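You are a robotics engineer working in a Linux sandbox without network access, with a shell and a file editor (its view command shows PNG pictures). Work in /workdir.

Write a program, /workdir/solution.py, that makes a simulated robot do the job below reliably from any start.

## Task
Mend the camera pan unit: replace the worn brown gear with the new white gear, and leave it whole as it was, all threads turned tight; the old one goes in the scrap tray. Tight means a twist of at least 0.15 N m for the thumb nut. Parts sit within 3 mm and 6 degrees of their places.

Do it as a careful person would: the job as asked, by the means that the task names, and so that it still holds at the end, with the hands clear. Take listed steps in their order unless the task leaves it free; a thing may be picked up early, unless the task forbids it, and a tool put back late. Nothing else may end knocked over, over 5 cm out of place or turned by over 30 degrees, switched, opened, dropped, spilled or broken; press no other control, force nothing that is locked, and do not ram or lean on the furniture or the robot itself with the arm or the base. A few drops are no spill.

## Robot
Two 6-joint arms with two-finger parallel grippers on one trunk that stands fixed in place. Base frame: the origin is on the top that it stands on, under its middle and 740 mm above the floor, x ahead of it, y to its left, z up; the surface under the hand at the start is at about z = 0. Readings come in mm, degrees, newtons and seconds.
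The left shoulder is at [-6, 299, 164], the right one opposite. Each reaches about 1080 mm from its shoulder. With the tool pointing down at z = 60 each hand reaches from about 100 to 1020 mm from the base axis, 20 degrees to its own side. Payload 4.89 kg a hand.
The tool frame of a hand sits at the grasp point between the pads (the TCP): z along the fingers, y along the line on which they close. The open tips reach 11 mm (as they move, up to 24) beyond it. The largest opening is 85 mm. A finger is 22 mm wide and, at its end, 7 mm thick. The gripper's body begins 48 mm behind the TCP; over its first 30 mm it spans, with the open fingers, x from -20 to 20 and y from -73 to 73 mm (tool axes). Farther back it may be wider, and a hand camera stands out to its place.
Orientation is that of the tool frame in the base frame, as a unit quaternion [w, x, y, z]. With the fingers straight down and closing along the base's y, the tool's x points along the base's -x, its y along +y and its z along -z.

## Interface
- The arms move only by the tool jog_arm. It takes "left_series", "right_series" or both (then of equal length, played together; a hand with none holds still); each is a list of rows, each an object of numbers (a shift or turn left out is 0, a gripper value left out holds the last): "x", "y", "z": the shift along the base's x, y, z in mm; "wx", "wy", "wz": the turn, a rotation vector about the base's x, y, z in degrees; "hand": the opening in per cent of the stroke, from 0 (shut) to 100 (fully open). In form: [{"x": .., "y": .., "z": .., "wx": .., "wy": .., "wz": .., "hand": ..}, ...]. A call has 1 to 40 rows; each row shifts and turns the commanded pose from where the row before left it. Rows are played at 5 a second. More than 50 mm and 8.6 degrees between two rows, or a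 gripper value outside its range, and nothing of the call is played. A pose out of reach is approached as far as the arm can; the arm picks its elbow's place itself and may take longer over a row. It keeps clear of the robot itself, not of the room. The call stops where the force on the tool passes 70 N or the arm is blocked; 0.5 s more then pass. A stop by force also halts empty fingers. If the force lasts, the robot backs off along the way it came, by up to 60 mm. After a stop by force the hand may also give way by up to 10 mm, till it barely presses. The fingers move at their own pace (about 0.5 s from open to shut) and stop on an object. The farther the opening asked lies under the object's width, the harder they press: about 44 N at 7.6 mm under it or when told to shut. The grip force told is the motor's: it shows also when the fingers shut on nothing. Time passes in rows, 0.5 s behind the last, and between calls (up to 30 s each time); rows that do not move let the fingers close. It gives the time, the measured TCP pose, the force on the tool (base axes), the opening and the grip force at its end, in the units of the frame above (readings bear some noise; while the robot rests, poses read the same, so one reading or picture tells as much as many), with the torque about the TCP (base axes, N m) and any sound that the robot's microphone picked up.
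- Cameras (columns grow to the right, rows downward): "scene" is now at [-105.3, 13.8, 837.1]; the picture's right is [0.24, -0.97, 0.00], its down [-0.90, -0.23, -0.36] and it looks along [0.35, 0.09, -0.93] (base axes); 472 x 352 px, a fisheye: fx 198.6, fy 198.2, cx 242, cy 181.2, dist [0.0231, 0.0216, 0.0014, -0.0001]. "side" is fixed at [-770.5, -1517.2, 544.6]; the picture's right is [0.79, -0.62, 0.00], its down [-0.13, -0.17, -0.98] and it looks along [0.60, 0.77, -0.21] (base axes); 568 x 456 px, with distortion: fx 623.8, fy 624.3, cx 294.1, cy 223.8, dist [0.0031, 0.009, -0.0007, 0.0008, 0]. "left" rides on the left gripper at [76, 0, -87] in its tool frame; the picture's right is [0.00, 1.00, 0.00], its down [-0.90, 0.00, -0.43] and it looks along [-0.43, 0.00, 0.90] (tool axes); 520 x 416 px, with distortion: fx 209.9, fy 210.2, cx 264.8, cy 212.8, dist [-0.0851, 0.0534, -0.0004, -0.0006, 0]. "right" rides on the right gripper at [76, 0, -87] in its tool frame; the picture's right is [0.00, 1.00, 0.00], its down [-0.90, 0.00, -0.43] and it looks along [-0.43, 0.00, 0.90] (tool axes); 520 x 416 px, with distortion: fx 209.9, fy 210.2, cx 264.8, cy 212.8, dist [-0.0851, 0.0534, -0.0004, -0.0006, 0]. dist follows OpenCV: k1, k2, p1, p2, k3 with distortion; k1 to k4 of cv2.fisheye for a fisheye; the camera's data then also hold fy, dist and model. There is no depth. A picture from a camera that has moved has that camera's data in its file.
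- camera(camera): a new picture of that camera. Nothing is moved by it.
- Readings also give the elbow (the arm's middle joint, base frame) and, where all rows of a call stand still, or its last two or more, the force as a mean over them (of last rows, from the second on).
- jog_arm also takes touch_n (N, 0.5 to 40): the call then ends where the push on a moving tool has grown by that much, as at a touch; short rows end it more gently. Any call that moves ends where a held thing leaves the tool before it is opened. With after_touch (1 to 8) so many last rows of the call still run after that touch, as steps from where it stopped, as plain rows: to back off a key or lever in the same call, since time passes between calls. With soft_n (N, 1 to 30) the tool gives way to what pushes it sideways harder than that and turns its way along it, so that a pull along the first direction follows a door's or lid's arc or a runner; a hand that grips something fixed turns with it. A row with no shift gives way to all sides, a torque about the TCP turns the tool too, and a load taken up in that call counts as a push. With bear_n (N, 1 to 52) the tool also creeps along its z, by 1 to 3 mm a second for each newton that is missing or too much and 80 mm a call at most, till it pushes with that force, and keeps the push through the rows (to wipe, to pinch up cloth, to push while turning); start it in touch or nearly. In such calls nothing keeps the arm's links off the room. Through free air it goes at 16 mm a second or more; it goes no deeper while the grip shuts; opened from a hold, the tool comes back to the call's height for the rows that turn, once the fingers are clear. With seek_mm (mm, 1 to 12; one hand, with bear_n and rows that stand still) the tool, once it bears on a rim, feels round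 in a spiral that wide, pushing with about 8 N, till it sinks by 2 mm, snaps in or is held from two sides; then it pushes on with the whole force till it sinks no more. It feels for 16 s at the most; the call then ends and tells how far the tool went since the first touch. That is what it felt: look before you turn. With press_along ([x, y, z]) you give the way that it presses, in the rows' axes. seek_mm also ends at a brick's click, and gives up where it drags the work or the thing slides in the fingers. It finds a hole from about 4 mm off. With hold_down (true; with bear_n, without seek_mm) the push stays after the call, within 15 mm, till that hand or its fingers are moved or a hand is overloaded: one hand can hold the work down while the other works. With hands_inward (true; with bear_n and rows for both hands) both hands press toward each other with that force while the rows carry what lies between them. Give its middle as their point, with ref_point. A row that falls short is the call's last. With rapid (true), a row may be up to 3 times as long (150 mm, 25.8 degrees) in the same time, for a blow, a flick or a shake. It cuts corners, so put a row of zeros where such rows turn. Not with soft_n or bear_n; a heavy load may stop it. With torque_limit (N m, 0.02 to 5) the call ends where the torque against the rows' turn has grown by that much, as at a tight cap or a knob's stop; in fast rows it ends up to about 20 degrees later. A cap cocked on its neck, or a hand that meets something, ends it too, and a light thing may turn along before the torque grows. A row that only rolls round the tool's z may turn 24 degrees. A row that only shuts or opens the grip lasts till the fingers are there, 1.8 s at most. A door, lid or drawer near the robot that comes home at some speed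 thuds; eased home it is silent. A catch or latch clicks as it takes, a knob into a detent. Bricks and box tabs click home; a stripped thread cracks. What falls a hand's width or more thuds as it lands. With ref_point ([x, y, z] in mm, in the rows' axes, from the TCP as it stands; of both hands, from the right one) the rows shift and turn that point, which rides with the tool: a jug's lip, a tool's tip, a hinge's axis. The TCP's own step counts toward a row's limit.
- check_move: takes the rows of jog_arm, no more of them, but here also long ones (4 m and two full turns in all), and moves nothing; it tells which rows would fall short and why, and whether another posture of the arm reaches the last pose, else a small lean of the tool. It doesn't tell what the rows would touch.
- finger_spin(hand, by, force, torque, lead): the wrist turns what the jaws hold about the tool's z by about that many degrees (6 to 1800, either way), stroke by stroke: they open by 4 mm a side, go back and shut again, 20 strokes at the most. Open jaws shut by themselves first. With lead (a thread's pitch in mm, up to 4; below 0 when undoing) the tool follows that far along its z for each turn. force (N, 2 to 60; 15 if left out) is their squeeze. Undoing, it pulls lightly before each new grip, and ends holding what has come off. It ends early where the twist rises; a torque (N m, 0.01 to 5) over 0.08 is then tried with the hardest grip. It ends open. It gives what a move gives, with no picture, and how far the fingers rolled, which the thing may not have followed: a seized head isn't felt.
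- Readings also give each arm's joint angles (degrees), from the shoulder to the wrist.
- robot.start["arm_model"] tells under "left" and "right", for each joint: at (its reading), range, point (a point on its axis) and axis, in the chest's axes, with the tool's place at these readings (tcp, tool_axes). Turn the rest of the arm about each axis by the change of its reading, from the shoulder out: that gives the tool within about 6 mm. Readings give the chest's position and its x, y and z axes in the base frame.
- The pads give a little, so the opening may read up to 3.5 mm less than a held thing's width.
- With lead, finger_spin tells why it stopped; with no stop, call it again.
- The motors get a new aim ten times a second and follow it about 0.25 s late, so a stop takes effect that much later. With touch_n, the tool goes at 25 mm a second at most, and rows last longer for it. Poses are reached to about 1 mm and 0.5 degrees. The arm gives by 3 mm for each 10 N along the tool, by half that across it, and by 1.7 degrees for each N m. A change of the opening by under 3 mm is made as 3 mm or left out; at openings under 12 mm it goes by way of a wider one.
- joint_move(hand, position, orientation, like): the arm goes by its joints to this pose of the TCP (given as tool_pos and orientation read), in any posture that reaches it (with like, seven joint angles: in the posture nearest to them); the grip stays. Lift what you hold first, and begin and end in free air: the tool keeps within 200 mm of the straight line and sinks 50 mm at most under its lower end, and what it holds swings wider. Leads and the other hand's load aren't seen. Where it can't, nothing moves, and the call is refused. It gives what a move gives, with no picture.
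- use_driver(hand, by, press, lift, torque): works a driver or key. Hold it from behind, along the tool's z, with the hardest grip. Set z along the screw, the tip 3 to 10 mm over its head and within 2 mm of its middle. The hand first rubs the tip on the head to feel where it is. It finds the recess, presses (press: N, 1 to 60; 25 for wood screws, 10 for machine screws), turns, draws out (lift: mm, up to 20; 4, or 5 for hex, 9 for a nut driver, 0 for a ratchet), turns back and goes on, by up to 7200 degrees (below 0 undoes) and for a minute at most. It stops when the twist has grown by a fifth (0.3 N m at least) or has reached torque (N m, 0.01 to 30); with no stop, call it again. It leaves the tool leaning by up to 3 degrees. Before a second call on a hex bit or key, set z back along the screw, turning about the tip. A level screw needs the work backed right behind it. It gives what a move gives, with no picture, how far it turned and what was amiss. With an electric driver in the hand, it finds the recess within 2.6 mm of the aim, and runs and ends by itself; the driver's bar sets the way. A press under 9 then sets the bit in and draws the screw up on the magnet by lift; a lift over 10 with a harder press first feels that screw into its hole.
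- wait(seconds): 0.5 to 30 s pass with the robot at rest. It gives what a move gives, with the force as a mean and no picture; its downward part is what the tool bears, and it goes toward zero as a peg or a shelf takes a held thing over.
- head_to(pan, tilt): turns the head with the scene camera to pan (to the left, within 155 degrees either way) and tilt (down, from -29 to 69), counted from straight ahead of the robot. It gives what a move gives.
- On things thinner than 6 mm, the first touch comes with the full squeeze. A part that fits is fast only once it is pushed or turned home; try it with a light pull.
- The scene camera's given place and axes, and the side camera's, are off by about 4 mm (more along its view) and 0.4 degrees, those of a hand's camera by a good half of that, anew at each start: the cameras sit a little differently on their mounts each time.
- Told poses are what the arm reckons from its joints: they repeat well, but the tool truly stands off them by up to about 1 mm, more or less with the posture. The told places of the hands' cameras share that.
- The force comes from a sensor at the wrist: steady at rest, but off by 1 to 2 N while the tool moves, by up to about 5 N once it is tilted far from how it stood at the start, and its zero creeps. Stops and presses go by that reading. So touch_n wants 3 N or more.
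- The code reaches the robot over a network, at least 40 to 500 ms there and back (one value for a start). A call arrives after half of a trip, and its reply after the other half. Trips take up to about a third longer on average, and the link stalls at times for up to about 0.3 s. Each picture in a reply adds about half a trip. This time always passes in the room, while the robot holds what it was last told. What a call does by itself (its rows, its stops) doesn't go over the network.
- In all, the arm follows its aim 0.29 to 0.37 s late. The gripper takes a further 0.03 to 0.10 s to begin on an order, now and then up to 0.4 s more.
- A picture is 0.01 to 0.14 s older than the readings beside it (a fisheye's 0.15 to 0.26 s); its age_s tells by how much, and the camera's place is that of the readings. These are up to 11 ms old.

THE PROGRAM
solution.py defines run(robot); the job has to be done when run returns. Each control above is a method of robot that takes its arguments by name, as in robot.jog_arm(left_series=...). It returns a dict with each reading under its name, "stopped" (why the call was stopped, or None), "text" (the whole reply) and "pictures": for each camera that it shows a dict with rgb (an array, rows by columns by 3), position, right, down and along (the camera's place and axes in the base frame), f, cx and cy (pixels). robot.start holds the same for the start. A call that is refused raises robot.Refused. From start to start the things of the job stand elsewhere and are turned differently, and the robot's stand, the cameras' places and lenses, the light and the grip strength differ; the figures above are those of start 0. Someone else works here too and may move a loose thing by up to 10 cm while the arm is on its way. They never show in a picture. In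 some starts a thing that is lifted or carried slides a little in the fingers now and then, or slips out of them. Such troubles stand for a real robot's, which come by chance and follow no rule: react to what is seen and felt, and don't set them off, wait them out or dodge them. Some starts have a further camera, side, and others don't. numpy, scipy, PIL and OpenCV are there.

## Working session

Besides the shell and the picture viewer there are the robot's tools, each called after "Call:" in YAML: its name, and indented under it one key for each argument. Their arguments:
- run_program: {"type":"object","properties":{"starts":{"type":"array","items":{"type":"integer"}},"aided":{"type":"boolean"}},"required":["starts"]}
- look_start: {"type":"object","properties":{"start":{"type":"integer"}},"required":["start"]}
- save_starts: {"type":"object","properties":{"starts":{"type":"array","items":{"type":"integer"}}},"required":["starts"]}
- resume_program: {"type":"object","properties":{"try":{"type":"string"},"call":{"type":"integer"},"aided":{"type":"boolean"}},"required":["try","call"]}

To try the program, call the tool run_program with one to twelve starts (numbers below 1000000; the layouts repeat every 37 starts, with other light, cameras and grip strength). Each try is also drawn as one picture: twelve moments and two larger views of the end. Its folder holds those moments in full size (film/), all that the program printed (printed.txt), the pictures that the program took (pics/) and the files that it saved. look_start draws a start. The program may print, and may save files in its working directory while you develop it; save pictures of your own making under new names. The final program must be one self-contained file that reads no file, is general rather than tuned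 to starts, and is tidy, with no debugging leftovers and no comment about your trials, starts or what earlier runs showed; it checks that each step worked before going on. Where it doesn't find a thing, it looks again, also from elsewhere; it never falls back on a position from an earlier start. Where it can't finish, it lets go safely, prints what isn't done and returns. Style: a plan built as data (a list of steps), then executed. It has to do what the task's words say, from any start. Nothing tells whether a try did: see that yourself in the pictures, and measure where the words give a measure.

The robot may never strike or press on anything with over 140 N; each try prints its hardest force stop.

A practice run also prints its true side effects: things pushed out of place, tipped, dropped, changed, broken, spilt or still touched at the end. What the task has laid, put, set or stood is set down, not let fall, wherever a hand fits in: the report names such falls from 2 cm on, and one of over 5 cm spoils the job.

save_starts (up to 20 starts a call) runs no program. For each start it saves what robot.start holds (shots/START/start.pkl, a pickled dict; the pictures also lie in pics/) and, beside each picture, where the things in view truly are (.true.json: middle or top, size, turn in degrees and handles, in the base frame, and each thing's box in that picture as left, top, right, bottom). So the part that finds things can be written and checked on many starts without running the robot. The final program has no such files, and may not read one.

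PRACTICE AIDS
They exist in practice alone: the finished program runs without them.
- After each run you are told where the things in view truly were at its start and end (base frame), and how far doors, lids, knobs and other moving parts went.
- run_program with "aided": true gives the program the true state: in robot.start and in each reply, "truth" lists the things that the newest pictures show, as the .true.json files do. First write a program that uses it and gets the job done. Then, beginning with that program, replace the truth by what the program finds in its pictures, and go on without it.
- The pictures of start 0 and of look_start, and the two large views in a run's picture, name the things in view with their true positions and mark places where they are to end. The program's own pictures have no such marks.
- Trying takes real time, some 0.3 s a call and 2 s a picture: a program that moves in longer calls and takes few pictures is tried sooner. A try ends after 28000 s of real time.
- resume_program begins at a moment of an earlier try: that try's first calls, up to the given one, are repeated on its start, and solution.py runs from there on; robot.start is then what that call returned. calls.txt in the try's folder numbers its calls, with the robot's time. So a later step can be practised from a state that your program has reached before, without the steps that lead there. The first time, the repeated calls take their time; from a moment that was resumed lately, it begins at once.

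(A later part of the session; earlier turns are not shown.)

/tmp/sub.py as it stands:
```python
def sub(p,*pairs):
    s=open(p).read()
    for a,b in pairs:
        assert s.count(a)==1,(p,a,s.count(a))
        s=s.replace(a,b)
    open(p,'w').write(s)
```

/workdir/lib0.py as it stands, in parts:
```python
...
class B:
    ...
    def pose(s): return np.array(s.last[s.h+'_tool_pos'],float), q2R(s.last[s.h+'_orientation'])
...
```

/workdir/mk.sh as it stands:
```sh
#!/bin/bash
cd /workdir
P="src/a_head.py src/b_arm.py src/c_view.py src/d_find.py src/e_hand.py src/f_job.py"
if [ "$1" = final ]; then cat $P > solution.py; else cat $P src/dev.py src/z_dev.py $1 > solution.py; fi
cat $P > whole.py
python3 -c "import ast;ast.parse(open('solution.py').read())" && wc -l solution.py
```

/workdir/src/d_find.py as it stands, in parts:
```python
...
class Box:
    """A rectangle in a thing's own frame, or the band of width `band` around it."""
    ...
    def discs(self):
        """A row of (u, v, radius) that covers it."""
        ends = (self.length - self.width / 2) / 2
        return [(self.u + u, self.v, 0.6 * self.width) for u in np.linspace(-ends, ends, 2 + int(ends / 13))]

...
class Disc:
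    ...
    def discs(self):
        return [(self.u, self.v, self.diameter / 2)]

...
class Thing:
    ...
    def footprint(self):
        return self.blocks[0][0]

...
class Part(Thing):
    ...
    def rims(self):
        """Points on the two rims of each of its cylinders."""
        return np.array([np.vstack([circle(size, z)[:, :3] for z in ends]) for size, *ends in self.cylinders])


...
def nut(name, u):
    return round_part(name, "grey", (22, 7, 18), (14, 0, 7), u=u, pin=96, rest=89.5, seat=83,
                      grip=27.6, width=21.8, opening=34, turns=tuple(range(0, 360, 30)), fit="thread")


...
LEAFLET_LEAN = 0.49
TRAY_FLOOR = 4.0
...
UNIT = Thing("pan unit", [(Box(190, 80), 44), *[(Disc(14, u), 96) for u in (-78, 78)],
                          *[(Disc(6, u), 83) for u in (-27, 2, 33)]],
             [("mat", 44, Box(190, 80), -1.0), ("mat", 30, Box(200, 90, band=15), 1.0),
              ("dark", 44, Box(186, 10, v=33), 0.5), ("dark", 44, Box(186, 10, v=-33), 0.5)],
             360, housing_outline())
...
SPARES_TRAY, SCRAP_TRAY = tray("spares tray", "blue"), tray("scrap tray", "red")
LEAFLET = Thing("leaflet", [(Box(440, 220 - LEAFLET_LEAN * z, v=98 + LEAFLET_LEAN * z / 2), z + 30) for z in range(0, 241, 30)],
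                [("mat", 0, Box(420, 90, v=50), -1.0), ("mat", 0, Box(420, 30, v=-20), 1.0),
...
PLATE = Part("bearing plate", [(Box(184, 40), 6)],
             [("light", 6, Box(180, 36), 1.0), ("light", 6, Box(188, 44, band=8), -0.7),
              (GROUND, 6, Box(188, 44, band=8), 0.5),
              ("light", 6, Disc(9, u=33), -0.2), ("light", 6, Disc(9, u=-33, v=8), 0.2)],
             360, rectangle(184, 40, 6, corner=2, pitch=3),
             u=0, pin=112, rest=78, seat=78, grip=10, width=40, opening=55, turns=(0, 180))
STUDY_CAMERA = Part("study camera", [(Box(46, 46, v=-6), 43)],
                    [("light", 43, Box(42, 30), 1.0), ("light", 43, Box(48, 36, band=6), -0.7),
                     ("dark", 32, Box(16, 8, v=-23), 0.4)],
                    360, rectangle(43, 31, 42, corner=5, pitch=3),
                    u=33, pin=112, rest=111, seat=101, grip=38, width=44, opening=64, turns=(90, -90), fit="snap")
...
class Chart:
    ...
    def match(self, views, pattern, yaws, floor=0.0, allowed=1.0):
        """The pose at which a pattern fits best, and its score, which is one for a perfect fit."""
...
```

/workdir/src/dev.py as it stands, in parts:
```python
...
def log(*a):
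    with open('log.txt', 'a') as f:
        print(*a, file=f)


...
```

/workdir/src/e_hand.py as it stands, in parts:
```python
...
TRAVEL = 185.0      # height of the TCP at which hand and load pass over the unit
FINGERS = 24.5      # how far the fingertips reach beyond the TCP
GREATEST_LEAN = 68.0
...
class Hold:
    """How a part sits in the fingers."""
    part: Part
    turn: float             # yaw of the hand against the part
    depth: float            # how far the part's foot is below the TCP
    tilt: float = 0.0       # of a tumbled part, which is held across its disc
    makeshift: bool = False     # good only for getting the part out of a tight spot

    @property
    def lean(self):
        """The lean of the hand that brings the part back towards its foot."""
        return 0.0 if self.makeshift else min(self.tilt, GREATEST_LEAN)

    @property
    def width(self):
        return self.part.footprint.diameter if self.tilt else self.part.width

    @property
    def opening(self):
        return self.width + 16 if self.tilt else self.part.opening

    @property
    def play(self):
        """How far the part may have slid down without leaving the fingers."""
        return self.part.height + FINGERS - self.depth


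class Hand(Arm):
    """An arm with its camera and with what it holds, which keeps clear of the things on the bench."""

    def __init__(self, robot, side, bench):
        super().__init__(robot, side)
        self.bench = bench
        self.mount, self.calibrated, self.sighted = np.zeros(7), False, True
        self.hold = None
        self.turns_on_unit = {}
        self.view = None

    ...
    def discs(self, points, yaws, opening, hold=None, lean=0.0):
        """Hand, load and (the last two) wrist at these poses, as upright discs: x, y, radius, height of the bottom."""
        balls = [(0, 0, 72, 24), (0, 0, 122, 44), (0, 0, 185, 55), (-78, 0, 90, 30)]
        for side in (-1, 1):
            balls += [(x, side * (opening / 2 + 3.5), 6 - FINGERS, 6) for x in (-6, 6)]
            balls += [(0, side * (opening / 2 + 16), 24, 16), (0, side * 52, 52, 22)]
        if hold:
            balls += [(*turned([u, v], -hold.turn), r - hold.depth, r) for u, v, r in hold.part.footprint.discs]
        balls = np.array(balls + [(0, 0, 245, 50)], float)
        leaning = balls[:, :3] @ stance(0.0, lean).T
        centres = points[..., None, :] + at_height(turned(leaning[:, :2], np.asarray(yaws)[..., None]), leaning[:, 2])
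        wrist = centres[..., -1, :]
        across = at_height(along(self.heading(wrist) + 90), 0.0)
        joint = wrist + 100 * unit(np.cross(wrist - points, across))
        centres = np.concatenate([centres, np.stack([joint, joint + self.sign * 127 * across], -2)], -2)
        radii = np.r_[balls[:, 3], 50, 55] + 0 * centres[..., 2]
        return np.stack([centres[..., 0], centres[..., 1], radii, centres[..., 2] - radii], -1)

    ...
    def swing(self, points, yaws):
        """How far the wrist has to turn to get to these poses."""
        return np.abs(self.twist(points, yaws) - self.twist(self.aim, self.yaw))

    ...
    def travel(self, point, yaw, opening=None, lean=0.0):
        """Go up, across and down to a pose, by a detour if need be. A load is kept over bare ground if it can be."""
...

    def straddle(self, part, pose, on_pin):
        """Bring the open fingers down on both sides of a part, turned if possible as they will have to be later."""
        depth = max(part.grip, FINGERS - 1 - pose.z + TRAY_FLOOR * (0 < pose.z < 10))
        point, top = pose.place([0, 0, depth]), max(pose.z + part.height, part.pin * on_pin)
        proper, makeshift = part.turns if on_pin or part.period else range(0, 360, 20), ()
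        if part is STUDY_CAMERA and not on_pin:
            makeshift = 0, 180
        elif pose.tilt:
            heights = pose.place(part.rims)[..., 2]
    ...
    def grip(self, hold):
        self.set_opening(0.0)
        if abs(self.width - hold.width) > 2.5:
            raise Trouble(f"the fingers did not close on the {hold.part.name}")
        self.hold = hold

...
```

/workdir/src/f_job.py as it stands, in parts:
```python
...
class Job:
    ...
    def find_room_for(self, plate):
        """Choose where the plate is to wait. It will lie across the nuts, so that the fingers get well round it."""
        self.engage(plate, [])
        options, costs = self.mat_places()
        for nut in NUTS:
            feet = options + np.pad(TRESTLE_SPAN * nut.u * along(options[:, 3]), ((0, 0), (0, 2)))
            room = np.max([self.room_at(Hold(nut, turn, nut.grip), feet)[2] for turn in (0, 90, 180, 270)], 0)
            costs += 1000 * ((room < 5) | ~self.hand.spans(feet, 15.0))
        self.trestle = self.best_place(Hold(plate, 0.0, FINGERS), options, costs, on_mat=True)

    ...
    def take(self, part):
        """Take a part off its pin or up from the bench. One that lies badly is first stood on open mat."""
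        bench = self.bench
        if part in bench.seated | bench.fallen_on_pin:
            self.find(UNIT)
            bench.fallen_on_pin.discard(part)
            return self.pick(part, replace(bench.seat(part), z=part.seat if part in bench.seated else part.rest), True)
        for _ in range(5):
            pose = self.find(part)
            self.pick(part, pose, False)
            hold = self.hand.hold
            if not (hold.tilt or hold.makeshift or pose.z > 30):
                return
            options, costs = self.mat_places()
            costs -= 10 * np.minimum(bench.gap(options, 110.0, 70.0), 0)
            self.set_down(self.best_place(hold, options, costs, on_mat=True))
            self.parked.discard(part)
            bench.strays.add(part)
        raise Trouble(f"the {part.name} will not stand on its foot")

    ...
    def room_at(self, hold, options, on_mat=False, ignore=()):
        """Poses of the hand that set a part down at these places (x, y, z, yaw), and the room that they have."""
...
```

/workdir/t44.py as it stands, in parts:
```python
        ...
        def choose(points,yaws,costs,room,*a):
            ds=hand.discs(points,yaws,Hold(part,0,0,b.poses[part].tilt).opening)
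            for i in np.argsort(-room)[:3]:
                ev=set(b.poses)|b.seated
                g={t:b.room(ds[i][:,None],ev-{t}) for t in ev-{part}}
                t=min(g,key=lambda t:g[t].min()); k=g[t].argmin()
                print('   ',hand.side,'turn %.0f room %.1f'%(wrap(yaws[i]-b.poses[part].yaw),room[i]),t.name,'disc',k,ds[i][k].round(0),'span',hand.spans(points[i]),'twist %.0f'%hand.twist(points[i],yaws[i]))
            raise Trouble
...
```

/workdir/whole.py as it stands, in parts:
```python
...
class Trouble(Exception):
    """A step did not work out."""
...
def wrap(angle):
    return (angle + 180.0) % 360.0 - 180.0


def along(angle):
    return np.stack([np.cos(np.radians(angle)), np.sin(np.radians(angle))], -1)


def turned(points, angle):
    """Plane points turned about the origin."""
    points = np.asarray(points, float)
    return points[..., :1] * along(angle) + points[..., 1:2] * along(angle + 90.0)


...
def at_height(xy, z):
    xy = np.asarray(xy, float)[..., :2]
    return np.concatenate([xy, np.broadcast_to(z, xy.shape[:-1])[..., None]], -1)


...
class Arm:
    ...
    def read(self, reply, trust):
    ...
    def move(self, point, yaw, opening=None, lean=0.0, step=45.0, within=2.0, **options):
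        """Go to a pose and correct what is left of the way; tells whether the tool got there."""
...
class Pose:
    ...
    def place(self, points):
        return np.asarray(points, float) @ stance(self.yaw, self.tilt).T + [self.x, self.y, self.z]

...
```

```bash
cd /workdir && cat src/c_view.py; cat src/dev.py src/z_dev.py; cat t44.py; cat src/x_drop.py
```

```text
# -------------------------------------------------------------------------------------- pictures

@dataclass(frozen=True)
class Pose:
    """Where the middle of a thing's foot is, how it is turned, and how far it is tilted towards `yaw`."""
    x: float
    y: float
    yaw: float = 0.0
    z: float = 0.0
    tilt: float = 0.0

    @property
    def xy(self):
        return np.array([self.x, self.y])

    def place(self, points):
        return np.asarray(points, float) @ stance(self.yaw, self.tilt).T + [self.x, self.y, self.z]

    def local(self, points):
        return turned(np.asarray(points, float)[..., :2] - self.xy, -self.yaw)


# Colours as log(red / green) and log(blue / green), counted from the colour of the mat.
PALETTE = [("mat", 0.0, 0.0), ("mat", -0.3, -0.3), ("grey", 0.72, 0.25), ("blue", -0.4, 1.05), ("red", 2.1, -0.25),
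           ("brown", 1.0, -0.25), ("brown", 1.3, -0.8), ("brown", 1.7, -1.15), ("brown", 1.1, -2.0)]


class View:
    """A picture with its camera: `axes` has the picture's right, down and line of sight as rows."""

    def __init__(self, picture):
        self.lens = picture
        brightness = max(picture["rgb"].mean(), 1.0)
        self.usable = brightness > 12.0
        self.rgb = picture["rgb"].astype(np.float32) * np.float32(max(45.0 / brightness, 1.0))
        self.position = np.array(picture["position"], float)
        self.axes = np.array([picture["right"], picture["down"], picture["along"]], float)
        self.zoom = np.ones(3)
        self.hidden = False

    def colours(self):
        """An image for each named colour: one where the picture has it."""
        red, green, blue = np.moveaxis(np.log(cv2.GaussianBlur(self.rgb, (0, 0), 0.8) + 10), -1, 0)
        tone = np.stack([red - green, blue - green, green], -1)
        greenish = (tone[..., 0] < -0.25) & (np.abs(tone[..., 1] + 0.45) < 0.42) & (green > 3.4)
        if greenish.sum() < 500:
            raise Trouble("the mat is not in the picture")
        mat = np.median(tone[greenish], axis=0)
        hue, light = (tone[..., :2] - mat[:2]) * 0.72 / (0.05 - mat[0]), green - mat[2]
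        nearest = np.argmin([np.linalg.norm(hue - shade, axis=-1) for _, *shade in PALETTE], axis=0)
        names = np.array([name for name, *_ in PALETTE])
        masks = {name: (names == name)[nearest] for name in names}
        masks["light"], masks["dark"] = masks["grey"] & (light > -0.3), (masks["grey"] | masks["brown"]) & (light < -0.3)
        return {name: np.where(self.hidden, np.nan, mask).astype(np.float32) for name, mask in masks.items()}

    def rays(self, points):
        return (points - self.position) @ self.axes.T * self.zoom

    def on_plane(self, rays, z):
        way = rays / self.zoom @ self.axes
        return self.position + way * ((z - self.position[2]) / way[..., 2])[..., None]

    def pixels(self, points):
        lens, k = self.lens, self.lens["dist"]
        ray = self.rays(points)
        x, y = np.moveaxis(ray[..., :2] / np.maximum(ray[..., 2:], 1e-3), -1, 0)
        r2 = np.minimum(x * x + y * y, 1e4)
        if lens["model"] == "fisheye":
            angle = np.arctan(np.sqrt(r2))
            gain = angle * np.polyval([*k[::-1], 1.0], angle ** 2) / np.maximum(np.sqrt(r2), 1e-9)
            x, y = x * gain, y * gain
        else:
            gain = 1 + r2 * (k[0] + r2 * (k[1] + r2 * k[4]))
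            x, y = (x * gain + 2 * k[2] * x * y + k[3] * (r2 + 2 * x * x),
                    y * gain + 2 * k[3] * x * y + k[2] * (r2 + 2 * y * y))
        return np.stack([lens["f"] * x + lens["cx"], lens["fy"] * y + lens["cy"]], -1)

    def sample(self, points, image=None):
        """What the picture (or an image laid over it) shows at these points; NaN outside it."""
        image = self.rgb if image is None else image
        pixels = np.clip(self.pixels(points), -9, 9999).astype(np.float32).reshape(len(points), -1, 2)
        values = cv2.remap(image, pixels, None, cv2.INTER_LINEAR, borderValue=(np.nan,) * 4)
        return values.reshape(points.shape[:-1] + image.shape[2:])


class HandView(View):
    """A hand camera's picture, placed from the tool's pose and the camera's mount, with the fingers left out.

    A mount is seven numbers: how the camera is shifted and turned from where it is meant to sit
    on the tool, and by how many per cent its focal length differs.
    """

    SEAT = np.array([76.0, 0.0, -87.0])
    SEAT_AXES = Rotation.from_euler("y", -25.5, degrees=True).apply([[0, 1, 0], [-1, 0, 0], [0, 0, 1]])
    MOUNT_SPREAD = np.array([1.8, 1.8, 2.4, 0.25, 0.25, 0.25, 0.5])

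    def __init__(self, picture, tool_pos, mount):
        super().__init__(picture)
        self.tool_pos, self.told_axes = tool_pos, self.axes
        self.remount(mount)
        rows, columns = np.indices(self.rgb.shape[:2])
        self.hidden = rows - picture["cy"] > 10 + 0.9 * np.maximum(np.abs(columns - picture["cx"]) - 115, 0)

    def remount(self, mount):
        self.position = self.tool_pos + self.told_axes.T @ self.SEAT_AXES @ (self.SEAT + mount[:3])
        self.axes = Rotation.from_rotvec(mount[3:6], degrees=True).as_matrix() @ self.told_axes
        self.zoom = np.array([1 + mount[6] / 100, 1 + mount[6] / 100, 1.0])


# An outline is an array of short edge pieces in a thing's own frame: x, y, z, outward nx, ny.

def rectangle(length, width, z, corner=3.0, centre=(0.0, 0.0), pitch=4.0):
    pieces = []
    for side, (half, depth) in enumerate([(width / 2, length / 2), (length / 2, width / 2)] * 2):
        span = half - corner - pitch / 2
        for t in np.linspace(-span, span, max(2, round(2 * span / pitch) + 1)):
            pieces.append([*(turned([depth, t], 90 * side) + centre), z, *along(90 * side)])
    return np.array(pieces)


def circle(diameter, z, centre=(0.0, 0.0), count=24):
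    outward = along(np.arange(count) * 360.0 / count)
    return np.c_[outward * diameter / 2 + centre, np.full(count, z), outward]


def find_edges(view, thing, pose, reach, step=0.2):
    """Where a thing's hue gives way to that of the ground: the pieces that have such an edge, and its rays.

    Only hue counts, so that neither the sheen on a dark thing nor the shadow beside a bright one is
    an edge. Where the camera sees a wall, its foot is taken.
    """
    outline = thing.outline.copy()
    outline[((pose.local(view.position) - outline[:, :2]) * outline[:, 3:]).sum(1) > 0, 2] = 0.0
    points, outward = pose.place(outline[:, :3]), at_height(turned(outline[:, 3:], pose.yaw), 0.0)
    pixel = (view.position[2] - points[:, 2].mean()) / view.lens["f"]
    margin = int(3.5 * pixel / step)
    offsets = step * np.arange(-int(reach / step) - margin, int(reach / step) + margin + 1)
    if not thing.dark:
        offsets = -offsets
    sideways = np.cross([0.0, 0.0, 1.0], outward)
    grid = (points[:, None, None] + offsets[:, None, None] * outward[:, None, None]
            + np.linspace(-2.5, 2.5, 7)[:, None] * sideways[:, None, None])
    profile = np.nan_to_num(view.sample(grid).mean(2))
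    dim, bright = (unit(np.median(unit(half), axis=(0, 1))) for half in np.array_split(profile, 2, axis=1))
    level = profile @ unit(bright - dim * (dim @ bright))
    slope = ndimage.gaussian_filter1d(level, 1.4 * pixel / step, axis=1, order=1)
    rows, peak = np.arange(len(level)), margin + slope[:, margin:-margin].argmax(1)
    before, top, after = (slope[rows, peak + i] for i in (-1, 0, 1))
    low, high = level[rows, peak - margin], level[rows, peak + margin]
    found = profile.any(2).all(1) & (top > np.maximum(before, after)) & (high > 2 + 1.5 * np.maximum(low, 0))
    shift = offsets[peak] + (offsets[1] - offsets[0]) * 0.5 * (before - after) / np.minimum(before - 2 * top + after, -1e-9)
    return outline[found], view.rays(points + shift[:, None] * outward)[found]


def misfit(view, pieces, rays, pose):
    """How far outside its piece of the outline each found edge lies."""
    seen = pose.local(view.on_plane(rays, pieces[:, 2] + pose.z))
    return ((seen - pieces[:, :2]) * pieces[:, 3:]).sum(1)


def fit_outline(view, thing, pose, reach=4.0):
    """Refine a pose on a picture's edges; also gives the share of the outline that was confirmed."""
    guess = np.array([pose.x, pose.y, pose.yaw, 0.0])
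    for reach in (reach, 2.5, 2.0):
        pieces, rays = find_edges(view, thing, Pose(*guess[:3], pose.z), reach)
        start = guess.copy()

        def errors(p):
            held = (p - [*start[:3], 0.0]) * [0.02, 0.02, 0.02 if thing.period else 100.0, 0.5]
            return np.r_[misfit(view, pieces, rays, Pose(*p[:3], pose.z)) - p[3], held]

        solution = least_squares(errors, guess, loss="cauchy", f_scale=reach / 6)
        guess = solution.x
    return Pose(*guess[:3], pose.z), (np.abs(solution.fun[:-4]) < 0.7).sum() / len(thing.outline)


def fit_mount(views, thing, pose):
    """The camera mount that makes pictures from several sides agree on a thing's outline, and its pose."""
    poses = [fit_outline(view, thing, pose, 6.0)[0] for view in views]
    guess = np.r_[np.zeros(7), pose.x, pose.y, pose.yaw, 0.0]
    for reach in (2.5, 2.0):
        edges = [find_edges(view, thing, seen, reach) for view, seen in zip(views, poses)]

        def errors(p):
            for view in views:
                view.remount(p[:7])
            misfits = [misfit(view, *found, Pose(*p[7:10])) - p[10] for view, found in zip(views, edges)]
            return np.concatenate([0.5 * p[:7] / HandView.MOUNT_SPREAD, [0.3 * p[10]], *misfits])

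        for loss in ("soft_l1", "cauchy"):
            guess = least_squares(errors, guess, loss=loss, f_scale=0.3).x
        typical_error = np.median(np.abs(errors(guess)))
        poses = [Pose(*guess[7:10])] * len(views)
    if typical_error > 0.5:
        raise Trouble("the pictures of the unit do not agree with each other")
    return guess[:7], poses[0]


# ---- development only
import pickle as _pickle


def log(*a):
    with open('log.txt', 'a') as f:
        print(*a, file=f)


class Logged:
    """Wraps the robot: prints each call in short and saves each picture with readings and truth."""

    def __init__(self, robot):
        self._r, self.start, self.Refused = robot, robot.start, robot.Refused
        self.last, self.n, self.tag, self.truth, self.known = robot.start, 0, "", [], {}

    def _line(self, name, kw, o):
        side = kw.get("hand") or ("left" if "left_series" in kw else "right")
        skip = ("t:", "left_", "right_", "chest", "head", "left joints", "right joints")
        ex = " | ".join(l for l in o["text"].split("\n") if not l.startswith(skip))
        ex = ex.replace("the force on the tool changed by as much as was asked; the commanded pose now lies on the row's line, as far along as the tool got", "TOUCH")
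        ex = ex.replace("; the commanded pose is now the measured one", "")
        opt = {k: v for k, v in kw.items() if not k.endswith("series") and k != "hand"}
        q = o[side + "_orientation"]; R = Rotation.from_quat([q[1], q[2], q[3], q[0]]).as_matrix()
        log("  #%d %.0fs %s %s %s yaw %.1f F%s M%s w%.1f %s %s" % (self.n, o["t"], name, side[0], o[side + "_tool_pos"], np.degrees(np.arctan2(-R[1, 0], -R[0, 0])),
              o[side + "_wrist_force"], o[side + "_moment"], o[side + "_grip_width"], opt or "", ex))

    def __getattr__(self, name):
        def call(**kw):
            o = getattr(self._r, name)(**kw)
            self.n += 1
            if name == "camera":
                p = dict(o["pictures"][kw["camera"]]); p["png"] = cv2.imencode(".png", p.pop("rgb"))[1]
                self.truth = o.get("truth", [])
                for t in self.truth:
                    self.known[t["name"]] = t
                r = {k: v for k, v in self.last.items() if k not in ("pictures", "truth", "arm_model")}
                _pickle.dump((p, r, self.truth, kw["camera"]), open("p%03d_%s.pkl" % (self.n, self.tag.replace(" ", "-")), "wb"))
                log("  #%d picture %s %s" % (self.n, kw["camera"], self.tag))
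            elif name == "check_move":
                if "fall short" in o["text"]:
                    log("  #%d check: %s" % (self.n, o["text"][:140].replace("\n", " ")))
            else:
                self.last = o
                if name in ("jog_arm", "finger_spin"):
                    self._line(name[:4], kw, o)
            return o
        return call

    def tell(self, *names):
        for t in self.truth:
            if any(n in t["name"] for n in names):
                log("     T", t["name"], t.get("centre") or t.get("top"), t.get("yaw"), t.get("tilt"), t.get("foot_top_z"))


def _wrap(cls, name, show=lambda self, a, r: r):
    f = getattr(cls, name)
    @functools.wraps(f)
    def g(self, *a, **k):
        ns = " ".join(x.name for x in a if isinstance(x, Thing))
        if cls is Job:
            log("==", name, ns)
        rob = getattr(self, "robot", None)
        if rob is not None and name in ("find", "straddle", "fit", "calibrate", "survey"):
            rob.tag = name + "-" + ns
        try:
            r = f(self, *a, **k)
        except Exception as e:
            log("  !!", name, ns, repr(e)[:200])
            if name == "find":
                rob.tell(ns.replace("new ", "").split(" at ")[0])
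            raise
        if cls is not Job:
            log("   >", name, ns, show(self, a, r))
            if name == "find":
                rob.tell(*{"pan unit": ["housing"]}.get(ns, [ns.replace("new ", "").split(" at ")[0]]))
        return r
    setattr(cls, name, g)


def _p(p):
    return p and "(%.2f %.2f yaw %.2f z %.1f%s)" % (p.x, p.y, wrap(p.yaw), p.z, " tilt %.0f" % p.tilt if p.tilt else "")


for _n in ("survey", "take_off", "scrap", "put_on", "tighten", "withdraw", "recover", "take", "fit", "park", "find_room_for"):
    _wrap(Job, _n)
_wrap(Hand, "find", lambda s, a, r: _p(r))
_wrap(Hand, "straddle", lambda s, a, r: (float(r.turn), float(r.depth), float(r.lean), r.makeshift))
_wrap(Hand, "plate_shift")
_wrap(Hand, "calibrate", lambda s, a, r: (s.side, s.mount.round(2).tolist(), _p(s.bench.poses[UNIT])))
_wrap(Bench, "survey", lambda s, a, r: [(t.name, _p(p)) for t, p in s.poses.items()])
_fo, _match = fit_outline, Chart.match


def fit_outline(*a, **k):
    r = _fo(*a, **k); log("     outline", _p(r[0]), "share %.2f" % r[1]); return r


def _m(self, *a, **k):
    r = _match(self, *a, **k); log("     match", _p(r[0]), "score %.2f" % r[1]); return r


_cs, _fb = colour_share, fit_body


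def fit_body(views, part, near, allowed):
    r = _fb(views, part, near, allowed)
    log("     body", part.name, "near", _p(near), "->", _p(r), r and r.place([0, 0, part.height / 2]).round(1).tolist(), "unit", _p(JOB[0].bench.poses[UNIT]))
    return r


JOB = []
_init = Job.__init__


def _i(self, robot):
    _init(self, robot); JOB.append(self)


Job.__init__ = _i


def colour_share(*a):
    r = _cs(*a); log("     share", a[1], "%.2f" % r); return r


Chart.match = _m
PLAN = [(getattr(Job, s[0].__name__), *s[1:]) for s in PLAN]
_run = run


def run(robot):
    _run(Logged(robot))

from ov import *
import re,sys
from mock import Rob
TH={t.name:t for t in (UNIT,LEAFLET,SPARES_TRAY,SCRAP_TRAY,ROBOT,STUDY_CAMERA,PLATE,SPACER,NEW_GEAR,WORN_GEAR,BLUE_GEAR,BRASS_GEAR,MOTOR_NUT,OUTPUT_NUT)}
def P(s):
    m=re.search(r"\(([-\d.]+) ([-\d.]+) yaw ([-\d.]+) z ([-\d.]+)(?: tilt (\d+))?",s); return Pose(*[float(x or 0) for x in m.groups()])
def state(d):
    L=open(d+'/log.txt').read().split('\n')
    n=[i for i,l in enumerate(L) if '!!' in l and 'no room' in l]
    i=n[-1]
    while 'no room' in L[i-1]: i-=1
    print(d,'|',L[i][:60],'|',[l for l in L[:i] if '> find' in l][-1][8:],'| checks',sum('check:' in l for l in L[i-17:i]))
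    job=Job(Rob(SURVEY[int(d.split('start')[1])%37])); b=job.bench
    for nm,p in eval([l for l in L if '> survey' in l][0].split('survey ')[1]): b.poses[TH[nm]]=P(p)
    cur=None
    for l in L[:i]:
        if l.startswith('== take '): cur=TH[l[8:].strip()]
        m=re.match(r"\s+> find (.*) (\(.*\))",l)
        if m: b.poses[TH[m[1]]]=P(m[2]); last=TH[m[1]]
        m=re.match(r"\s+> straddle (.*) \(([-\d.]+)",l)
        if m: turn=float(m[2]); b.seated.discard(cur)
        if l.startswith('== park'): mode='park'
        if l.startswith('== fit'): mode='fit'; b.seated.add(cur)
        if l.startswith('== scrap'): mode='park'
        m=re.match(r".*\[([-\d.]+), ([-\d.]+), ([-\d.]+)\] yaw ([-\d.]+).*3.5.*TOUCH",l)
        if m and mode=='park': b.poses[cur]=Pose(float(m[1]),float(m[2]),float(m[4])-turn,18.*(cur is PLATE))
    b.seated.discard(last)
    return job,last
if __name__=='__main__':
  for d in sys.argv[1:]:
    job,part=state(d); b=job.bench
    for hand in job.hands:
        def choose(points,yaws,costs,room,*a):
            ds=hand.discs(points,yaws,Hold(part,0,0,b.poses[part].tilt).opening)
            for i in np.argsort(-room)[:3]:
                ev=set(b.poses)|b.seated
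                g={t:b.room(ds[i][:,None],ev-{t}) for t in ev-{part}}
                t=min(g,key=lambda t:g[t].min()); k=g[t].argmin()
                print('   ',hand.side,'turn %.0f room %.1f'%(wrap(yaws[i]-b.poses[part].yaw),room[i]),t.name,'disc',k,ds[i][k].round(0),'span',hand.spans(points[i]),'twist %.0f'%hand.twist(points[i],yaws[i]))
            raise Trouble
        hand.choose=choose
        with contextlib.suppress(Trouble): hand.straddle(part,b.poses[part],False)

# deliberate releases, to exercise the recovery
DROP = {"spacer": .5, "brass": .35, "blue": .45, "worn": .45, "new": .45, "thumb": .3, "study": 0, "bearing": 0}
ATTEMPTS = 9


class Dropper:
    def __init__(self, robot):
        self._r, self.start, self.Refused = robot, robot.start, robot.Refused
        self.rng = np.random.default_rng(int(robot.start["pictures"]["left"]["rgb"].sum()) % 100000)
        self.hold, self.count = None, None

    def __getattr__(self, name):
        return getattr(self._r, name)

    def jog_arm(self, **kw):
        hand = JOB[0].hand
        key = "left_series" if "left_series" in kw else "right_series"
        if hand and hand.hold is not self.hold:
            self.hold = hand.hold
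            self.count = None
            if self.hold and not self.hold.tilt and not self.hold.makeshift and self.rng.random() < DROP[self.hold.part.name.split()[0]]:
                self.count = self.rng.uniform(10, 330)
        if self.count is not None and len(kw) == 1:
            for k, row in enumerate(kw[key]):
                self.count -= np.linalg.norm([row["x"], row["y"], row["z"]])
                if self.count < 0:
                    self.count = None
                    rows = [dict(r) for r in kw[key][:k + 2]]
                    rows[k]["hand"] = (self.hold.width + 12) / .85
                    self._r.jog_arm(**{key: rows})
                    self._r.wait(seconds=2)
                    o = self._r.jog_arm(**{key: [dict(hand=0)]})
                    log("  DROP", self.hold.part.name, o[hand.side + "_tool_pos"], "row", {a: round(b) for a, b in row.items() if a in "xyz"})
                    for cam in ("scene", hand.side):
                        self._r.camera(camera=cam)
                        self._r.tell(self.hold.part.name.replace("new ", "").split(" at ")[0])
                    return dict(o, stopped="the held thing left the tool")
        return self._r.jog_arm(**kw)


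def run(robot):
    _run(Dropper(Logged(robot)))
```

```bash
cd /workdir && cat mock.py; cat sub.py; cat lg.sh; ls runs | tail -40; cp -r src old/src_035
```

```text
"""Planning test without the simulator: perfect arm, surveyed bench, no contact."""
import sys,whole
from ov import *
from multiprocessing import Pool
import io,contextlib
class Refused(Exception): pass
class Rob:
    Refused=Refused
    def __init__(s,d):
        s.d=d; s.P={}
        L=load(shots(d,'scene')[0])[1]
        s.start=dict(L,arm_model={"left": {"point": [[60, 420]]}, "right": {"point": [[60, -420]]}})
        for h in('left','right'):
            q=L[h+'_orientation']; s.P[h]=[np.array(L[h+'_tool_pos'],float),Rotation.from_quat([*q[1:],q[0]]),85.]
        s.trace=[]; s.floor=-99; s.t=0
    def reply(s,stopped=None):
        o=dict(stopped=stopped,text='snap')
        for h,(p,R,w) in s.P.items():
            q=R.as_quat(); o.update({h+'_tool_pos':p.tolist(),h+'_orientation':[q[3],*q[:3]],h+'_wrist_force':[0,0,0],h+'_grip_width':w})
        return o
    def jog_arm(s,**k):
        h='left' if 'left_series' in k else 'right'; P=s.P[h]
        for r in k[h+'_series']:
            P[0]=P[0]+[r['x'],r['y'],r['z']]; P[1]=Rotation.from_rotvec([r['wx'],r['wy'],r['wz']],degrees=True)*P[1]
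            if 'hand' in r: P[2]=r['hand']*.85
            s.t+=.2; s.watch(h,P)
        s.t+=.8
        return s.reply()
    def check_move(s,**k): return dict(text='')
    def head_to(s,**k): pass
    def finger_spin(s,**k): return s.reply('come off torque asked for')
    def camera(s,camera): return dict(pictures={camera:load(shots(s.d,{'scene':'scene','left':'idleL','right':'idleR'}[camera])[0])[0]})
def one(a):
    st,blind=a
    r=Rob(SURVEY[st]); K=known(SURVEY[st]); notes=[]; job=Job(r); r.job=job; worst={}
    def watch(h,P):
        hand=job.hands[h=='right']
        if job.hand is not hand or P[0][2]>470: return
        M=P[1].as_matrix(); yaw=np.degrees(np.arctan2(-M[1,0],-M[0,0]))
        if not hand.spans(P[0]): worst['span']=worst.get('span',0)+1
        ign=[t for t in job.bench.seated]+[UNIT]+[t for t in job.bench.poses if isinstance(t,Part)] if P[0][2]<170 else []
        g=job.bench.room(hand.discs(P[0][None],np.array([yaw]),P[2],hand.hold if P[0][2]>170 else None),ign)[0]
        if g<worst.get('room',(99,))[0]: worst['room']=(round(g,1),P[0].round().tolist(),r.step)
    r.watch=watch
    def find(self,thing):
        pose=self.bench.poses[thing]
        self.look(thing,pose,TRAVEL-10 if thing is UNIT or thing.outline is None else 135.)
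        return pose
    def grip(self,hold): r.P[self.side][2]=self.width=hold.width; self.hold=hold
    def feel(self,z,step=2): self.lift_to(z+6); return True
    Hand.find=find; Hand.grip=grip; Hand.feel_down=feel; Hand.feel_top=lambda s,p:s.rise(); Hand.plate_shift=lambda s:0.
    Hand.picture=lambda s:None
    u=K['pan unit housing']; U=Pose(*u['centre'][:2],u['yaw'])
    Bench.recognise=lambda s,v,t,p,r:U
    whole.fit_outline=lambda v,t,p,x=0:(p,1); whole.fit_mount=lambda vs,t,p:(notes.append('cal%d'%len(vs)),(np.zeros(7),p))[1]; whole.colour_share=lambda *a:1
    use=Job.use; seq=[]
    out=io.StringIO()
    with contextlib.redirect_stdout(out):
        for step in PLAN:
            r.step=describe(step)
            for _ in range(ATTEMPTS):
                if attempt(job,*step): break
                any(attempt(job,Job.recover) for _ in range(3))
            else: print('FAILED',r.step); break
            if step[0] is Job.survey and blind: job.hands[blind=='r'].sighted=False
            if step==(Job.take_off,PLATE): notes.append('plate z%d d%d'%(job.bench.poses[PLATE].z,np.linalg.norm(job.bench.poses[PLATE].xy-U.xy)))
            seq.append(job.hand.side[0] if job.hand else '-')
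    return '%2d %s %4.0fs %s %s\n%s'%(st,''.join(seq),r.t,' '.join(notes),worst,''.join('      '+l+'\n' for l in out.getvalue().splitlines()[:8]))
if __name__=='__main__':
    blind=sys.argv[1] if len(sys.argv)>1 and sys.argv[1] in 'lr' else ''
    S=[int(x) for x in sys.argv[1:] if x.isdigit()] or range(37)
    with Pool(2,maxtasksperchild=1) as p:
        for o in p.imap(one,[(s,blind) for s in S]): print(o.replace('np.float64',''),end='',flush=True)
def sub(p,*pairs):
    s=open(p).read()
    for a,b in pairs:
        assert s.count(a)==1,(p,a,s.count(a))
        s=s.replace(a,b)
    open(p,'w').write(s)
#!/bin/bash
# compact log view: lg.sh dir from-pattern nlines
grep -v "^  #[0-9]* picture" $1/log.txt | awk -v p="$2" 'index($0,p){f=1} f' | sed -e 's/stopped in row \([0-9]*\) ([a-z]* hand): /S\1 /; s/ M\[[^]]*\]//; s/jog_ //; s/hardest press of base[^|]*| stops so far: [0-9]*//; s/the commanded pose.*//' | cut -c1-${4:-190} | head -${3:-100}
030_start101
030_start102
030_start103
030_start104
030_start105
030_start106
030_start107
030_start108
030_start109
030_start110
030_start111
030_start112
031_start15
031_start19
031_start21
031_start33
031_start4
031_start9
032_start19
032_start33
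032_start4
032_start9
033_start15
033_start19
033_start21
033_start33
033_start4
033_start9
034_start12
034_start15
034_start19
034_start33
034_start4
034_start9
035_start19
035_start25
035_start30
035_start33
035_start36
035_start6
```

```bash
cd /workdir && for d in runs/0{29,30,34,35}_start*; do python3 - "$d" <<'E'
import re,sys
d=sys.argv[1]
L=open(d+'/log.txt').read().split('\n')
cur=None;mode=None;pos={}
for l in L:
    if l.startswith('== take '): cur=l[8:].strip()
    if l.startswith('== park'): mode='park'
    if l.startswith('== fit') or l.startswith('== scrap'): mode='x'
    if 'DROP' in l or 'slipped' in l: pos.pop(cur,None)
    m=re.match(r".*\[([-\d.]+), ([-\d.]+), ([-\d.]+)\] yaw ([-\d.]+).*3.5.*TOUCH",l)
    if m and mode=='park': pos[cur]=(float(m[1]),float(m[2])); mode=None
    m=re.match(r"\s+> find (.*) \(([-\d.]+) ([-\d.]+) yaw ([-\d.]+) z ([-\d.]+)",l)
    if m:
        n=m[1]; p=(float(m[2]),float(m[3]))
        if n in pos:
            dd=((p[0]-pos[n][0])**2+(p[1]-pos[n][1])**2)**.5
            if dd>12: print(d,n,pos[n],'->',p,'%.0f'%dd, m[5], 'tilt' in l)
        if 'tray' in n or n=='pan unit': pos[n]=p
        else: pos.pop(n,None)
E
done
```

```text
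runs/034_start33 study camera (160.0, -40.8) -> (102.13, 0.1) 71 0.0 False
```

```bash
cd /workdir && for d in runs/029_start* runs/030_start* runs/035_start6; do echo "$d: $(grep -v '^hardest\|^The worn' $d/printed.txt | head -3 | cut -c1-110 | tr '\n' '|')"; done; for s in 030_start101 030_start106 030_start111 035_start6; do echo $s; grep "> find\|!!\|     T " runs/$s/log.txt | grep -B3 -A5 '!!' | cut -c1-130 | head -12; done
```

```text
runs/029_start2: put on the spacer: the fingers did not close on the spacer|
runs/029_start20: put on the new white gear: the fingers did not close on the new white gear|
runs/029_start27: scrap the worn brown gear: the left hand has no room or reach|
runs/029_start35: take off the thumb nut at the motor end: the left hand has no room or reach|put on the thumb nut at the output end: the thumb nut at the output end slipped out of the fingers|put on the thumb nut at the output end: the thumb nut at the output end is not to be found|
runs/029_start40: 
runs/029_start45: 
runs/029_start57: take off the brass output gear: the brass output gear did not meet the ground where it should|recover: the brass output gear did not meet the ground where it should|recover: the brass output gear did not meet the ground where it should|
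runs/029_start67: put on the blue gear: the blue gear does not go down its pin|
runs/030_start101: scrap the worn brown gear: the left hand has no room or reach|scrap the worn brown gear: the fingers did not close on the worn brown gear|
runs/030_start102: 
runs/030_start103: put on the thumb nut at the motor end: the right hand has no room or reach|put on the thumb nut at the motor end: the right hand has no room or reach|put on the thumb nut at the motor end: the right hand has no room or reach|
runs/030_start104: 
runs/030_start105: 
runs/030_start106: put on the blue gear: the fingers did not close on the blue gear|
runs/030_start107: 
runs/030_start108: 
runs/030_start109: take off the thumb nut at the motor end: the left hand has no room or reach|
runs/030_start110: 
runs/030_start111: put on the blue gear: the fingers did not close on the blue gear|put on the blue gear: the right hand has no room or reach|
runs/030_start112: 
runs/035_start6: take off the brass output gear: the brass output gear slipped out of the fingers|put on the new white gear: the new white gear slipped out of the fingers|put on the brass output gear: the brass output gear slipped out of the fingers|
030_start101
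     T scrap tray [275.0, -350.0, 9.0] -100.0 0 [0.0, 18.0]
   > find pan unit (162.75 -50.38 yaw -138.47 z 0.0)
     T pan unit housing [164.0, -51.0, 48.0] -138.0 0 [0.0, 96.0]
  !! scrap worn brown gear OutOfReach('the left hand has no room or reach')
   > find scrap tray (275.00 -347.50 yaw 80.00 z 0.0)
     T scrap tray [275.0, -350.0, 9.0] -100.0 0 [0.0, 18.0]
   > find worn brown gear (240.50 80.05 yaw -149.98 z 0.0)
     T worn brown gear [241.0, 80.0, 11.0] -150.0 0 [0.0, 22.0]
  !! take worn brown gear Trouble('the fingers did not close on the worn brown gear')
  !! scrap worn brown gear Trouble('the fingers did not close on the worn brown gear')
   > find scrap tray (275.00 -350.00 yaw 80.00 z 0.0)
     T scrap tray [275.0, -350.0, 9.0] -100.0 0 [0.0, 18.0]
030_start106
     T pan unit housing [285.0, 86.0, 48.0] -93.0 0 [0.0, 96.0]
   > find blue gear (279.79 -59.92 yaw -120.25 z 0.0)
     T blue gear [280.0, -60.0, 11.0] -120.0 0 [0.0, 22.0]
  !! take blue gear Trouble('the fingers did not close on the blue gear')
  !! put_on blue gear Trouble('the fingers did not close on the blue gear')
   > find pan unit (284.65 85.43 yaw -92.78 z 0.0)
     T pan unit housing [285.0, 86.0, 48.0] -93.0 0 [0.0, 96.0]
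   > find blue gear (325.49 -87.82 yaw -120.25 z 0.0)
     T blue gear [326.0, -88.0, 11.0] -120.0 0 [0.0, 22.0]
   > find pan unit (284.68 85.41 yaw -92.80 z 0.0)
030_start111
     T pan unit housing [166.0, -80.0, 48.0] -60.0 0 [0.0, 96.0]
   > find blue gear (121.06 -179.76 yaw -150.09 z 0.0)
     T blue gear [120.0, -180.0, 11.0] -150.0 0 [0.0, 22.0]
  !! take blue gear Trouble('the fingers did not close on the blue gear')
  !! put_on blue gear Trouble('the fingers did not close on the blue gear')
   > find pan unit (165.96 -80.58 yaw -59.60 z 0.0)
     T pan unit housing [166.0, -80.0, 48.0] -60.0 0 [0.0, 96.0]
   > find blue gear (103.37 -245.45 yaw -150.09 z 0.0)
     T blue gear [103.0, -245.0, 11.0] -150.0 0 [0.0, 22.0]
  !! straddle blue gear OutOfReach('the right hand has no room or reach')
  !! take blue gear OutOfReach('the right hand has no room or reach')
  !! put_on blue gear OutOfReach('the right hand has no room or reach')
035_start6
     T pan unit housing [216.0, 52.0, 48.0] -130.0 0 [0.0, 96.0]
     T brass output gear [160.0, -100.0, 25.0] -120.0 0 [0.0, 50.0]
     T brass output gear [160.0, -100.0, 25.0] -120.0 0 [0.0, 50.0]
  !! park  Trouble('the brass output gear slipped out of the fingers')
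  !! take_off brass output gear Trouble('the brass output gear slipped out of the fingers')
   > find brass output gear (160.01 -100.03 yaw -0.00 z 0.0)
     T brass output gear [160.0, -100.0, 25.0] -120.0 0 [0.0, 50.0]
   > find pan unit (215.96 51.96 yaw -130.18 z 0.0)
     T pan unit housing [216.0, 52.0, 48.0] -130.0 0 [0.0, 96.0]
   > find scrap tray (162.50 -242.50 yaw 80.00 z 0.0)
--
     T white gear [172.0, 253.0, 15.0] -104.0 0 [4.0, 26.0]
```

```bash
cd /workdir && python3 - <<'E'
from sub import sub
sub('src/e_hand.py',
('''    turn: float             # yaw of the hand against the part
    depth: float            # how far the part's foot is below the TCP
    tilt: float = 0.0       # of a tumbled part, which is held across its disc
    makeshift: bool = False     # good only for getting the part out of a tight spot

    @property
    def lean(self):
        """The lean of the hand that brings the part back towards its foot."""
        return 0.0 if self.makeshift else min(self.tilt, GREATEST_LEAN)

    @property
    def width(self):
        return self.part.footprint.diameter if self.tilt else self.part.width

    @property
    def opening(self):
        return self.width + 16 if self.tilt else self.part.opening
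''','''    turn: float             # yaw of the hand against the part
    depth: float            # how far the part's foot is below the TCP
    width: float            # what the fingers read when they hold it
    opening: float          # the opening with which they come and go
    tilt: float = 0.0       # of a tumbled part
    shift: float = 0.0      # how far the TCP is off the part's middle, along the pads
    proper: bool = True     # or else good only for getting the part out of a tight spot

    @classmethod
    def upright(cls, part, turn, depth):
        return cls(part, turn, depth, part.width, part.opening)

    @classmethod
    def ways(cls, part, tilt, depth):
        """All the ways to hold a part that lies about loose."""
        if tilt:
            size = part.footprint.diameter
            turns = range(0, 360, 10) if tilt == 180 else (180, 168, 192, 0, 12, -12)
            holds = [cls(part, turn, depth, size, size + 16, tilt, proper=tilt == 180 or turn > 90) for turn in turns]
            if tilt < 180 and part.height < size:
                holds += [cls(part, turn, depth, part.height, size + 16, tilt, proper=False) for turn in (90, -90)]
        else:
            holds = [cls.upright(part, turn, depth) for turn in (part.turns if part.period else range(0, 360, 10))]
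            if part is STUDY_CAMERA:
                holds += [replace(cls.upright(part, turn, depth), proper=False) for turn in (0, 180)]
        reach = 70.0 if part is PLATE else 7.0
        return holds + [replace(hold, shift=shift, proper=False) for hold in holds for shift in (-reach, reach)]

    @property
    def lean(self):
        """The lean of the hand that brings the part back towards its foot."""
        return min(self.tilt, GREATEST_LEAN) * self.proper
'''),
('''            balls += [(0, side * (opening / 2 + 16), 24, 16), (0, side * 52, 52, 22)]
        if hold:
            balls += [(*turned([u, v], -hold.turn), r - hold.depth, r) for u, v, r in hold.part.footprint.discs]
''','''            balls += [(0, side * (opening / 2 + 16), 28, 16), (0, side * (opening / 4 + 36), 52, 16)]
            balls += [(0, side * 52, 72, 20)]
        if hold:
            balls += [(*turned([u, v], -hold.turn) - [hold.shift, 0], r - hold.depth, r)
                      for u, v, r in hold.part.footprint.discs]
'''))
s=open('src/e_hand.py').read()
a=s.index("    def straddle("); b=s.index("    def grip(")
s=s[:a]+'''    def choose_hold(self, part, pose, on_pin):
        """How to take a part, turned if possible as the hand will have to be later: the hold and its TCP."""
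        depth = max(part.grip, FINGERS - 1 - pose.z + TRAY_FLOOR * (0 < pose.z < 10))
        middle = pose.place([0, 0, depth])
        if pose.tilt:
            depth = FINGERS + 1
            middle = at_height(pose.place(part.rims[0]).mean(0), pose.place(part.rims)[..., 2].min() + depth)
        holds = [Hold.upright(part, turn, depth) for turn in part.turns] if on_pin else Hold.ways(part, pose.tilt, depth)
        turns, shifts, proper = np.array([(hold.turn, hold.shift, hold.proper) for hold in holds], float).T
        yaws = pose.yaw + turns
        points = middle + at_height(shifts[:, None] * along(yaws), 0.0)
        costs = 0.1 * self.swing(points, yaws) + 200 * (1 - proper) + 5 * np.abs(shifts)
        if pose.tilt or part.fit != "thread":
            costs += 0.3 * np.abs(wrap(2 * turns))
        if not pose.tilt and part.fit != "thread":
            costs += 0.3 * np.abs(wrap(turns - self.turns_on_unit.get(part, turns)))
        for point, yaw in self.snags * (not on_pin):
            costs += 300 * (np.linalg.norm(points - point, axis=1) < 5) * (np.abs(wrap(2 * (yaws - yaw))) < 50)
        ignore = [part, UNIT, *self.bench.seated] if on_pin else [part]
        room = self.bench.room(self.discs(points, yaws, holds[0].opening), ignore)
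        i = self.choose(points, yaws, costs + 30 * np.maximum(3 - room, 0), room + 4)
        return holds[i], points[i]

    def straddle(self, part, pose, on_pin):
        """Feel down with the open fingers on both sides of a part; gives the hold that they are ready for."""
        hold, point = self.choose_hold(part, pose, on_pin)
        yaw = pose.yaw + hold.turn
        self.travel(at_height(point, part.pin + 60 if on_pin else TRAVEL - 15), yaw, hold.opening)
        self.move(point, yaw, step=4.0, touch_n=5.0)
        if self.pos[2] > point[2] + (5.0 if pose.tilt or pose.z > 30 and not on_pin else 1.5):
            self.snags.append((point, yaw))
            raise Trouble(f"the fingers met something on their way down to the {part.name}")
        if on_pin:
            self.turns_on_unit[part] = hold.turn
        return hold

'''+s[b:]
s=s.replace("        self.turns_on_unit = {}\n","        self.turns_on_unit, self.snags = {}, []\n")
open('src/e_hand.py','w').write(s)
sub('src/f_job.py',
("self.room_at(Hold(nut, turn, nut.grip), feet)[2] for turn in (0, 90, 180, 270)], 0)","self.room_at(Hold.upright(nut, turn, nut.grip), feet)[2] for turn in range(0, 360, 90)], 0)"),
("Hold(plate, 0.0, FINGERS)","Hold.upright(plate, 0.0, FINGERS)"),
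("if not (hold.tilt or hold.makeshift or pose.z > 30):","if hold.proper and not hold.tilt and pose.z < 30:"))
sub('src/d_find.py',
('''[(Box(440, 220 - LEAFLET_LEAN * z, v=98 + LEAFLET_LEAN * z / 2), z + 30) for z in range(0, 241, 30)],''',
'''[(Box(440, 220 - LEAFLET_LEAN * z, v=98 + LEAFLET_LEAN * z / 2), z + 15)
                            for z in range(0, 256, 15)],'''))
sub('src/z_dev.py',("r.makeshift","r.proper, r.shift"))
sub('src/x_drop.py',("not self.hold.makeshift","self.hold.proper"))
E
grep -n "makeshift\|Hold(" src/*.py t44.py mock.py
```

```text
t44.py:34:            ds=hand.discs(points,yaws,Hold(part,0,0,b.poses[part].tilt).opening)
```

```bash
cd /workdir && python3 - <<'E'
from sub import sub
sub('src/e_hand.py',
('''        self.travel(at_height(point, part.pin + 60 if on_pin else TRAVEL - 15), yaw, hold.opening)
        self.move(point, yaw, step=4.0, touch_n=5.0)
''','''        self.travel(at_height(point, TRAVEL), yaw, hold.opening)
        self.move(point, yaw, step=4.5, touch_n=5.0)
'''))
s=open('t44.py').read()
a=s.index("    for hand in job.hands:")
s=s[:a]+'''    for hand in job.hands:
        try:
            h,p=hand.choose_hold(part,b.poses[part],False)
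            ds=hand.discs(p[None],np.array([b.poses[part].yaw+h.turn]),h.opening)
            print('   ',hand.side,h.turn,h.shift,h.proper,'room %.1f'%b.room(ds,[part])[0])
        except Trouble as e: print('   ',e)
'''
open('t44.py','w').write(s)
E
./mk.sh; python3 t44.py runs/035_start{6,36,19,33,25} runs/034_start9
```

```text
1599 solution.py
runs/035_start6 |   !! straddle thumb nut at the motor end OutOfReach('the lef | d thumb nut at the motor end (326.96 133.21 yaw -0.00 z 0.0) | checks 0
    left 220 0.0 True room 10.2
    right 70 0.0 True room 3.8
runs/035_start36 |   !! straddle thumb nut at the output end OutOfReach('the le | d thumb nut at the output end (120.77 14.96 yaw -0.00 z 0.0) | checks 0
    the left hand has no room or reach
    the right hand has no room or reach
runs/035_start19 |   !! straddle thumb nut at the output end OutOfReach('the le | d thumb nut at the output end (273.86 111.72 yaw 179.19 z 9.7 tilt 80) | checks 0
    left 168 7.0 False room -2.6
    right 168 7.0 False room -2.6
runs/035_start33 |   !! straddle thumb nut at the motor end OutOfReach('the rig | d thumb nut at the motor end (145.95 290.90 yaw -167.17 z 13.0 tilt 96) | checks 2
    the left hand has no room or reach
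    right 180 0.0 True room 2.3
runs/035_start25 |   !! straddle thumb nut at the motor end OutOfReach('the lef | d thumb nut at the motor end (155.77 -4.53 yaw -141.02 z 12.7 tilt 96) | checks 0
    left 90 0.0 False room 2.6
    right 90 0.0 False room 2.6
runs/034_start9 |   !! straddle blue gear OutOfReach('the left hand has no roo | d blue gear (242.33 25.36 yaw 0.00 z 0.0) | checks 0
    left 350 0.0 True room 0.6
    right 350 0.0 True room 0.6
```

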